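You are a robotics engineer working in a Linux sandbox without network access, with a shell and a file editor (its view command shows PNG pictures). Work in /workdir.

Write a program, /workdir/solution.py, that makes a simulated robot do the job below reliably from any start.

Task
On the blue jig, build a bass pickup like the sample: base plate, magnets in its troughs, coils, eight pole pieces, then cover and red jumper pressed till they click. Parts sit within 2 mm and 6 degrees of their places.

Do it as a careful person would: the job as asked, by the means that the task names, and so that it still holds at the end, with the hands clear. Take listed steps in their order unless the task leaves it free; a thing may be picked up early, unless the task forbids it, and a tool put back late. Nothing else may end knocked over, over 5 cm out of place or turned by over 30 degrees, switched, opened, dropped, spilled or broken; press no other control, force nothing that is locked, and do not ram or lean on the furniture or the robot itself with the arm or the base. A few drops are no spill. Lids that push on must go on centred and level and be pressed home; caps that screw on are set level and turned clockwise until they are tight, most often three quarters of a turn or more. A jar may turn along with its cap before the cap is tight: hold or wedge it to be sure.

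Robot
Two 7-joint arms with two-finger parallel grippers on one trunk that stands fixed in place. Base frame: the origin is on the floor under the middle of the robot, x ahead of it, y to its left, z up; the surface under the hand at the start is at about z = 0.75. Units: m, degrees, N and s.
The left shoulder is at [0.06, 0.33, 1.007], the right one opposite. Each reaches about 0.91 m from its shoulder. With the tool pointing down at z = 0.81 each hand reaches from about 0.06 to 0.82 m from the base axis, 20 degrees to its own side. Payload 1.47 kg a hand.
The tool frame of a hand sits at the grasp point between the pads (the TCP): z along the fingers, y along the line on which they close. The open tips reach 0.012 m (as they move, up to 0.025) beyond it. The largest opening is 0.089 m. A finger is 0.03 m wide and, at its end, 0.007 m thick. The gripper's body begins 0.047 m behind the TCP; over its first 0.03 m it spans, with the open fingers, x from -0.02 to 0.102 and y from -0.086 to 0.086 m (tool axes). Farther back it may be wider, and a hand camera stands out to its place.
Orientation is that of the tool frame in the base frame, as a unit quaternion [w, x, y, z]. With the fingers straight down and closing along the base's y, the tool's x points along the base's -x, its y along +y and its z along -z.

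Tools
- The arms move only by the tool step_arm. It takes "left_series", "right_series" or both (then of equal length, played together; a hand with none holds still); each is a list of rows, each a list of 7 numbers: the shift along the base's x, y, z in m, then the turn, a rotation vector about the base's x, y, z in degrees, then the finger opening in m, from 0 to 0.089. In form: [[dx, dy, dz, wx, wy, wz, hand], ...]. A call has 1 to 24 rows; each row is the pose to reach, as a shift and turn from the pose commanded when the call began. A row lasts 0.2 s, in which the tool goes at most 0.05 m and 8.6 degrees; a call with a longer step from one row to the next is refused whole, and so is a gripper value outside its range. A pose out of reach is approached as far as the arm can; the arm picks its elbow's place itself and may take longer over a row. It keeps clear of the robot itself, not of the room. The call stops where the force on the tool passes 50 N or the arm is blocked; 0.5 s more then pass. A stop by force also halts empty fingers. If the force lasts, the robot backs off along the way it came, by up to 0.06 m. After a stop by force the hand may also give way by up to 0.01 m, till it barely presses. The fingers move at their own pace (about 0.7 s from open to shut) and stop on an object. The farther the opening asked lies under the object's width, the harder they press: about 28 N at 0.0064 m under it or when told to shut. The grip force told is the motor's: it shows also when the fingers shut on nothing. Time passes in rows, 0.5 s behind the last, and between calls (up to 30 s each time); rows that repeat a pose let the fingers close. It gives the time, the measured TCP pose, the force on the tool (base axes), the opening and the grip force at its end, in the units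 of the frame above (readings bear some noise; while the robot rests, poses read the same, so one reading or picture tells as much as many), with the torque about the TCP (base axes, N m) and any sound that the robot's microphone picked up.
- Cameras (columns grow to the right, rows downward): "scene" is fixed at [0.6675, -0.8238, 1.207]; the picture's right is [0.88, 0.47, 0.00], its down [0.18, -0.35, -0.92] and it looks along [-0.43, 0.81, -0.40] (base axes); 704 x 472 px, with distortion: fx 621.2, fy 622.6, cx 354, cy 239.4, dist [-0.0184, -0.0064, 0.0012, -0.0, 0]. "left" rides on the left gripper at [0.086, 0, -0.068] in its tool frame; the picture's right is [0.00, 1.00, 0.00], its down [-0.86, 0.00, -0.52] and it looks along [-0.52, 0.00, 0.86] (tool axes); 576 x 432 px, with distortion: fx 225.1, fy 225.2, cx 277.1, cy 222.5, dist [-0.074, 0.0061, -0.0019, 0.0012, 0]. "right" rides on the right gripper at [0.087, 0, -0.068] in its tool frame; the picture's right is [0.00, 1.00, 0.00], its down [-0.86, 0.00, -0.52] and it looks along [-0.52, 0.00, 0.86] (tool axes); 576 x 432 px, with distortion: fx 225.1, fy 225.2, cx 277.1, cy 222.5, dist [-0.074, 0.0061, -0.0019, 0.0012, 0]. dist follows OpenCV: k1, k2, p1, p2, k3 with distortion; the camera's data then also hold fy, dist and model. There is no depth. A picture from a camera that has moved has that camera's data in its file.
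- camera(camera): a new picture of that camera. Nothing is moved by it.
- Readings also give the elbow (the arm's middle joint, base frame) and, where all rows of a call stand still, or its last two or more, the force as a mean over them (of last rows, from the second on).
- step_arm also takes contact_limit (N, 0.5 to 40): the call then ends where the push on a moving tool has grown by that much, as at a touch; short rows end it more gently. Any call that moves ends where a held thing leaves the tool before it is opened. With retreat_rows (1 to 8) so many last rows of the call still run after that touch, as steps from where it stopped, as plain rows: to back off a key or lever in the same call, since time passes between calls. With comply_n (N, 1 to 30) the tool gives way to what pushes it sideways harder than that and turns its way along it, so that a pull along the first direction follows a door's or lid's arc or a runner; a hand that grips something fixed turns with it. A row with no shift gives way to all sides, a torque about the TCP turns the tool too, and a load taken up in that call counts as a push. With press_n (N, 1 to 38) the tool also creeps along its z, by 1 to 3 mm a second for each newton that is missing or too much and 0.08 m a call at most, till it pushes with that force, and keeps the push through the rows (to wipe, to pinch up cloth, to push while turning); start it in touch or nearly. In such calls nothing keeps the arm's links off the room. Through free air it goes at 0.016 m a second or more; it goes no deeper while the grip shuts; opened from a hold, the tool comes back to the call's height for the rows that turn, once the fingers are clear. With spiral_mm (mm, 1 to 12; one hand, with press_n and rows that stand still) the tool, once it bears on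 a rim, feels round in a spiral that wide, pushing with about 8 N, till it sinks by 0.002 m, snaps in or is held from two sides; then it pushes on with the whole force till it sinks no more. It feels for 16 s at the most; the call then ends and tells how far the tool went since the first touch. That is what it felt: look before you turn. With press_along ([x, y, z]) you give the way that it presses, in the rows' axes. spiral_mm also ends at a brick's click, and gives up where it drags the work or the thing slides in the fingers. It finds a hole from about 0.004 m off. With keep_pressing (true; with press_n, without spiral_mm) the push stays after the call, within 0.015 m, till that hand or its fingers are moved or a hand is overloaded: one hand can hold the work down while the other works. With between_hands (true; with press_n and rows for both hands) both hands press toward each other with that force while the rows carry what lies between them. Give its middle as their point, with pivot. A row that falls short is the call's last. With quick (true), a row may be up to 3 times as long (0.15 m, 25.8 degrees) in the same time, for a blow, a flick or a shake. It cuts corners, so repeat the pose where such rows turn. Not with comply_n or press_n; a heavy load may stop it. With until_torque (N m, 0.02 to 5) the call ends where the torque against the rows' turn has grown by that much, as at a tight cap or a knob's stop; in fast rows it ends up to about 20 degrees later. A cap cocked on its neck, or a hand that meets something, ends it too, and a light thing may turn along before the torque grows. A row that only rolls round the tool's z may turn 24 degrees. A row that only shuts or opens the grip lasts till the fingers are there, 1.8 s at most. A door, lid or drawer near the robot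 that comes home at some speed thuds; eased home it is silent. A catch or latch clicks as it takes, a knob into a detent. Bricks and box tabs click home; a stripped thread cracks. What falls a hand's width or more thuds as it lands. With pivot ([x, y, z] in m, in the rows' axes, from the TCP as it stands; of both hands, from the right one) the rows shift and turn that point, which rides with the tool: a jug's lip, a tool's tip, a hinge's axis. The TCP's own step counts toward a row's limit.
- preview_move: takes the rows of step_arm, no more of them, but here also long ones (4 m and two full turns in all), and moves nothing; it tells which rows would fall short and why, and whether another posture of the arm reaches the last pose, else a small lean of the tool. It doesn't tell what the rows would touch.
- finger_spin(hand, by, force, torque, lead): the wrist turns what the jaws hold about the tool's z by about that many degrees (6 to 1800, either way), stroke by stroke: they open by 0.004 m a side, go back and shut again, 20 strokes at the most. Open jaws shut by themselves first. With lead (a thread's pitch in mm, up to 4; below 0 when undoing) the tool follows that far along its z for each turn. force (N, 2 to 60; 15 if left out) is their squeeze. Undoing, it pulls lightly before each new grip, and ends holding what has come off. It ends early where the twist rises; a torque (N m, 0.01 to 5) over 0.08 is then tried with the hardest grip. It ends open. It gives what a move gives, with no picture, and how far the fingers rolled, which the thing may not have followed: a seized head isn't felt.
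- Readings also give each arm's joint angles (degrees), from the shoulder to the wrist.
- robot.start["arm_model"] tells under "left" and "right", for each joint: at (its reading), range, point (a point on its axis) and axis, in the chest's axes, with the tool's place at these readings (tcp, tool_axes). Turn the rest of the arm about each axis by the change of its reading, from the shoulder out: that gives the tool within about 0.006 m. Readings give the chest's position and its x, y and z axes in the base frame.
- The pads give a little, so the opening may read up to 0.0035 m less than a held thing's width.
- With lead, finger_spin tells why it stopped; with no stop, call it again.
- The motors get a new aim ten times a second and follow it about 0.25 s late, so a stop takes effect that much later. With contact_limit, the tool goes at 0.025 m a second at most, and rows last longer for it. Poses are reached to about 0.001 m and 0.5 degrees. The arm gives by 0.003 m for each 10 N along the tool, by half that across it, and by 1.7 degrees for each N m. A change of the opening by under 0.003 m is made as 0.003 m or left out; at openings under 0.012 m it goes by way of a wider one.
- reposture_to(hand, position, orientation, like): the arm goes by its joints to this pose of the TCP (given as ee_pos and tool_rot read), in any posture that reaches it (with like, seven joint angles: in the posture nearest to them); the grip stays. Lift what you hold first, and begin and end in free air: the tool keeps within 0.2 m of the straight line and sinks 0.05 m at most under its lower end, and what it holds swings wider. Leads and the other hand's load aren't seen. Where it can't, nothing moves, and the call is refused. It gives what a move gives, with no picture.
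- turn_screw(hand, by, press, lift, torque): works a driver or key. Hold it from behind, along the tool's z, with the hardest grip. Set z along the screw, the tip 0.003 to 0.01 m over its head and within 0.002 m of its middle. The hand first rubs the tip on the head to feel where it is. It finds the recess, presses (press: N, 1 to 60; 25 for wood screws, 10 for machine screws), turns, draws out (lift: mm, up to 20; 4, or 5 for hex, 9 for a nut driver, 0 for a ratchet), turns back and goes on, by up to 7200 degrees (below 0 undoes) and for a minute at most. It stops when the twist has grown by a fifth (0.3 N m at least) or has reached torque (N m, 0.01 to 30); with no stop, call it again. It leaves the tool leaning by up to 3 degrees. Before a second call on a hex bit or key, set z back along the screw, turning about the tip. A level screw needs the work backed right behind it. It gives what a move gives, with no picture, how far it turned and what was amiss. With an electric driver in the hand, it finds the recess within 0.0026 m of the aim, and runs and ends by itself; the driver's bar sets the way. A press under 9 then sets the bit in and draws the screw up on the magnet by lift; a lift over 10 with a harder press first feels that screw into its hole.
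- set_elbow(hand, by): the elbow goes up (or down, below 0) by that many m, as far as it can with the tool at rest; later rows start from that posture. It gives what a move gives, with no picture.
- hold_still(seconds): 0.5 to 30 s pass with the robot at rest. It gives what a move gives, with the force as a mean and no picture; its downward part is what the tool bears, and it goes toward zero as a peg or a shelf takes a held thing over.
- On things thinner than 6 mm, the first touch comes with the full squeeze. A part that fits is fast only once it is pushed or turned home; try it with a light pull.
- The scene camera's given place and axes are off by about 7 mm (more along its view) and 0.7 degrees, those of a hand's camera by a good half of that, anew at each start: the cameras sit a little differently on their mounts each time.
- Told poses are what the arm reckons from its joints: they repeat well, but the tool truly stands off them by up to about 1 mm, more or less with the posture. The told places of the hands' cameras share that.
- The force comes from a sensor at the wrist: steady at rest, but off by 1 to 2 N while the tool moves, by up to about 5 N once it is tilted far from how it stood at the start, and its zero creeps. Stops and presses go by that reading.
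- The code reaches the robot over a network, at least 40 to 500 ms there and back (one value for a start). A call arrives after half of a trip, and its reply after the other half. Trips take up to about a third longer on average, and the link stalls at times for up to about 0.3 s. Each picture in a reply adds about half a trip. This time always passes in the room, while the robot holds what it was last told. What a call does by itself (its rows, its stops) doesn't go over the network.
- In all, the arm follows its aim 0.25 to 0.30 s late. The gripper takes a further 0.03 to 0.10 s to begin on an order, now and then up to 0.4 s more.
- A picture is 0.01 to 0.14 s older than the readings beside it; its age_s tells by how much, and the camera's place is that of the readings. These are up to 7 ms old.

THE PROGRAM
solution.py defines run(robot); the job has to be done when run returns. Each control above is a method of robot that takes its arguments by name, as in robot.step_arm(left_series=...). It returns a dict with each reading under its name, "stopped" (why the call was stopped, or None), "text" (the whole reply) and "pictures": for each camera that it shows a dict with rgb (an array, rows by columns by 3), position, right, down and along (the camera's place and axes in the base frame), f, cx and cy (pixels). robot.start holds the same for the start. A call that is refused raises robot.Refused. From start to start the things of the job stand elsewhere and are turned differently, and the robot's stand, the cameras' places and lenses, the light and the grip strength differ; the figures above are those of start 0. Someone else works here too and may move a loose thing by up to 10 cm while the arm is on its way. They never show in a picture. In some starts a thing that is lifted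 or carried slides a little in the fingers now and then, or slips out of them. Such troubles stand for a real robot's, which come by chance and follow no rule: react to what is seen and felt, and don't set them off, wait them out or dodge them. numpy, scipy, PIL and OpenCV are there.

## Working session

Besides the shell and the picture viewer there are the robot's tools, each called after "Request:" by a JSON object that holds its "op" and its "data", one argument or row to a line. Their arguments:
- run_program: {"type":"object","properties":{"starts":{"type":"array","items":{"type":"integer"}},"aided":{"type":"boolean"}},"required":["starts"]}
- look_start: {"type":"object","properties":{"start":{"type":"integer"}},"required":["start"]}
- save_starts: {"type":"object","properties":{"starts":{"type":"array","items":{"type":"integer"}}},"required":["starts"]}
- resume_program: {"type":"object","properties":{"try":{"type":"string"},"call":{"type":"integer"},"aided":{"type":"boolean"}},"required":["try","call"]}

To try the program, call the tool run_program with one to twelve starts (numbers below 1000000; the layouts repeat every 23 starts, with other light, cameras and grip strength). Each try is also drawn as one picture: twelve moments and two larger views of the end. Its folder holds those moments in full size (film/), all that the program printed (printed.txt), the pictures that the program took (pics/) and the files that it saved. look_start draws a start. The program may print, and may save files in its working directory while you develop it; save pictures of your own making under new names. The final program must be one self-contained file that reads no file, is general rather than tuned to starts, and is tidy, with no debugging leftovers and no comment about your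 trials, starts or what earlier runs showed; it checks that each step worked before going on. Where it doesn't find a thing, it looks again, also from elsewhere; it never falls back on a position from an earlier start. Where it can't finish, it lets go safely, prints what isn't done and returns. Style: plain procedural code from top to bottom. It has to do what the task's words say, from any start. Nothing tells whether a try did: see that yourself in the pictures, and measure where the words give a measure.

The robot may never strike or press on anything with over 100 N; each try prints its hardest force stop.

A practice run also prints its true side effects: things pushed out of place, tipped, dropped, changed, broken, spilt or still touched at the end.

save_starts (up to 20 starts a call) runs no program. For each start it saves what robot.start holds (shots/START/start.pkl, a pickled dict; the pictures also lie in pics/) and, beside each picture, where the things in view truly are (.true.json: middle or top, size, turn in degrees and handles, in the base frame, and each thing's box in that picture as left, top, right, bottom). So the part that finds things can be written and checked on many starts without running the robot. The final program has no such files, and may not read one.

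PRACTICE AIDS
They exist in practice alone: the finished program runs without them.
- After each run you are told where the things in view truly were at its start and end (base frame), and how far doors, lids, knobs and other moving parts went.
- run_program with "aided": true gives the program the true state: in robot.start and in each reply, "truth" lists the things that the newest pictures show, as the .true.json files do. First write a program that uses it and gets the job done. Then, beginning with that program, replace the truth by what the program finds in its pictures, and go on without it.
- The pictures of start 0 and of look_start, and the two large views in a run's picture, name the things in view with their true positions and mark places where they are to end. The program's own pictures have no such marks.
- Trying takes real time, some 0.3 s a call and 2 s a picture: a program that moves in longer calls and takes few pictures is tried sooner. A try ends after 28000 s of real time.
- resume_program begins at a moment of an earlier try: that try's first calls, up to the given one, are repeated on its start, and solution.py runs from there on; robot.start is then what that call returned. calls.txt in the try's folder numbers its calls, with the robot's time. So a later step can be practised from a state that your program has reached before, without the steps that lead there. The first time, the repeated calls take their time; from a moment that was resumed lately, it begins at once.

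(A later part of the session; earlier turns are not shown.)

View /workdir/v/a.png

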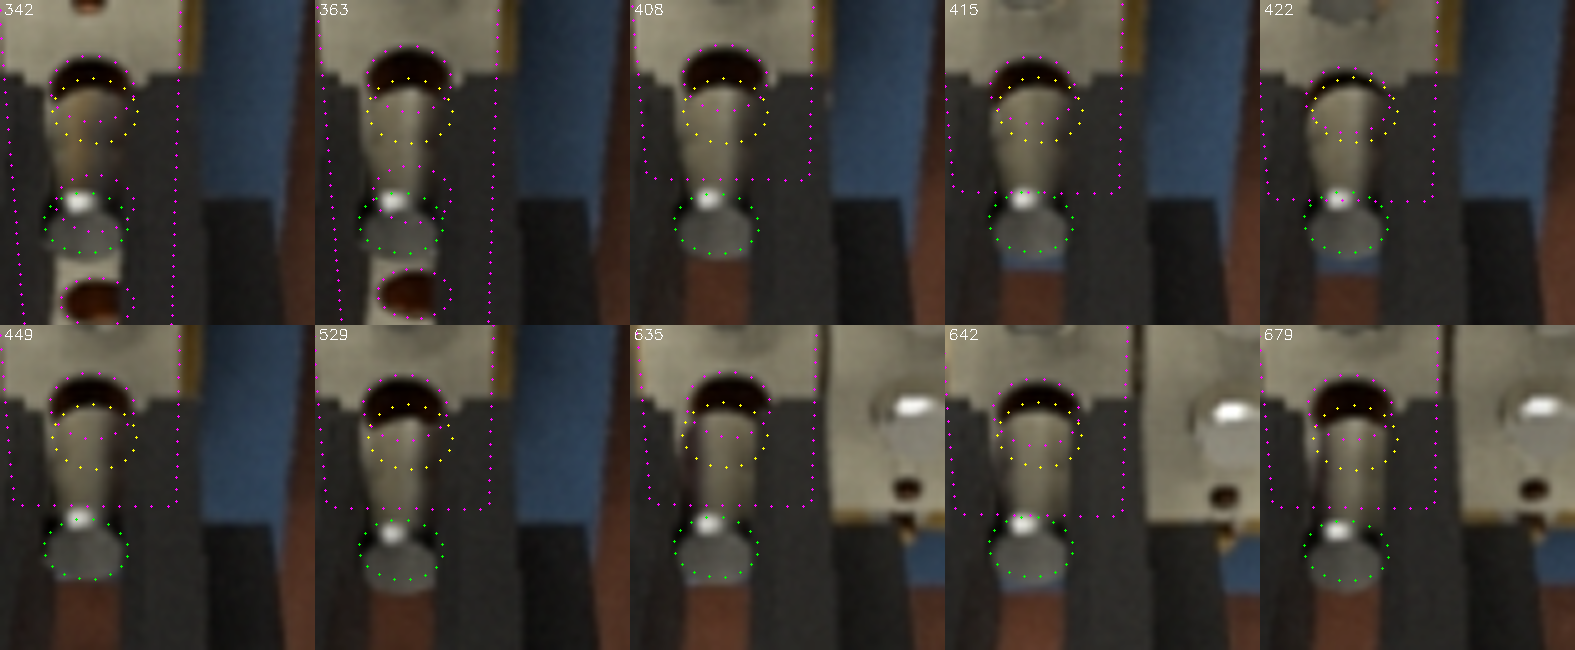

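```bash
cd /workdir && cmp solution.py keep_036_final.py && echo same && wc -l solution.py && python3 -m py_compile solution.py && echo compiles && python3 tidy.py; grep -nE "open\(|np\.load|pickle|imread|imwrite|truth|DROPS|RAIN|\.save\(" solution.py; sed -n 1,60p solution.py
```

```text
same
1647 solution.py
compiles
unused top: [] dups: []
blank runs 0 longest 145 lines 1647 trailing 0
[]
"""Builds a bass pickup on the blue jig. Lengths are in metres, angles in degrees."""
import itertools
import math

import cv2
import numpy as np
from scipy.spatial.transform import Rotation

MM = 0.001
UP = np.array([0.0, 0.0, 1.0])
HANDS = ("left", "right")
TABLE = 0.75
OPEN = 0.089
NARROW = 0.0125
FREE_HEIGHT = TABLE + 0.056
LOAD_HEIGHT = TABLE + 0.045
FULL_STRETCH = 0.644
CAMERA_PLACE = np.array([0.086, 0.0, -0.068])
CAMERA_AXIS = np.array([-0.515, 0.0, 0.857])

state = {}


# ---------------------------------------------------------------- frames

def frame(x=0.0, y=0.0, z=0.0, yaw=0.0, pitch=0.0, roll=0.0):
    (cy, sy), (cp, sp), (cr, sr) = ((math.cos(angle), math.sin(angle)) for angle in map(math.radians, (yaw, pitch, roll)))
    return np.array([[cy * cp, cy * sp * sr - sy * cr, cy * sp * cr + sy * sr, x],
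                     [sy * cp, sy * sp * sr + cy * cr, sy * sp * cr - cy * sr, y],
                     [-sp, cp * sr, cp * cr, z], [0, 0, 0, 1]])


def hand_frame(point, yaw, tilt=0.0):
    """Fingers down with the camera toward `yaw`; a positive tilt raises the camera's side."""
    return frame(*point, yaw=yaw, pitch=-tilt, roll=180.0)


def nudge(step):
    """The small motion of a shift and a rotation vector in radians."""
    pose = np.eye(4)
    pose[:3, :3] = cv2.Rodrigues(np.array(step[3:6], float))[0]
    pose[:3, 3] = step[:3]
    return pose


def shifted(pose, shift):
    pose = pose.copy()
    pose[:3, 3] += shift
    return pose


def apply(pose, points):
    return np.asarray(points) @ pose[:3, :3].T + pose[:3, 3]


def inverse(pose):
    return np.linalg.inv(pose)


def norm(vectors):
```

```bash
cd /workdir && ls; ls -d */ | head -50; grep -n "#" solution.py | head -150
```

```text
__pycache__
build.sh
dev.py
ed.py
exp_grip.py
fails.py
fend.py
fpics.py
fstack.py
fviews.py
keep_020_dev.py
keep_024_dev.py
keep_025_dev.py
keep_030_dev.py
keep_033_final.py
keep_034_final.py
keep_036_final.py
landings.py
lib.py
lib0.py
mont.py
pics
runs
shots
show.py
slips.py
solution.py
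src
src_022
src_023
src_025
src_026
src_029
src_030
src_031
src_032
src_035
src_old
st.py
start0
sv.py
sv2.py
t2.py
t_all.py
t_an.py
t_b.py
t_ba.py
t_begin.py
t_case.py
t_col.py
t_cov.py
t_cu.py
t_dbg.py
t_det.py
t_dim.py
t_dim2.py
t_dim3.py
t_dim4.py
t_dim5.py
t_dim6.py
t_fp.py
t_gap.py
t_held.py
t_jig.py
t_map.py
t_marg.py
t_mos.py
t_moved.py
t_odd.py
t_over.py
t_pl.py
t_plan.py
t_pole.py
t_pole2.py
t_pole3.py
t_pv.py
t_rec.py
t_rect.py
t_red.py
t_ref.py
t_replay.py
t_seen.py
t_show.py
t_side.py
t_sing.py
t_survey.py
t_top.py
t_views.py
t_wig.py
t_wig2.py
tidy.py
tr.sh
v
verify.py
vis0.py
zoom.py
__pycache__/
pics/
runs/
shots/
src/
src_022/
src_023/
src_025/
src_026/
src_029/
src_030/
src_031/
src_032/
src_035/
src_old/
start0/
v/
24:# ---------------------------------------------------------------- frames
85:# ---------------------------------------------------------------- the arms
266:# ---------------------------------------------------------------- pictures
368:# ---------------------------------------------------------------- fitting a part's edges to pictures
369:# An outline has one row per edge point: its place, the edge's direction, the way out of the part, the normals of
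370:# the two faces that meet there, and the mix of red, green, blue and colourfulness that falls on the way out.
371:# A point counts in a picture where just one of its two faces is turned to the camera.
482:# ---------------------------------------------------------------- the parts
483:# A part's frame sits in the middle of its underside, with x along its length. Sizes here are in mm.
557:# ---------------------------------------------------------------- finding parts
644:# ---------------------------------------------------------------- the jig and the bench around it
758:# ---------------------------------------------------------------- locating a loose part
965:# ---------------------------------------------------------------- choosing grips
966:# A plan holds a hand, the tool's pose on the part at the pick (`take`) and once the fingers have shut (`grip`),
967:# the fingers' opening, and the tool's pose for setting the part down (`put`), or None if it goes on the jig.
968:# A plan with a `drag` draws the part along by that much, with the shut fingers on its top.
1210:# ---------------------------------------------------------------- picking up, setting down and seating
1398:                rise(hand, 0.003)  # Fingers that open while they bear on a coil can roll it off its pins.
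1566:# ---------------------------------------------------------------- the job
```

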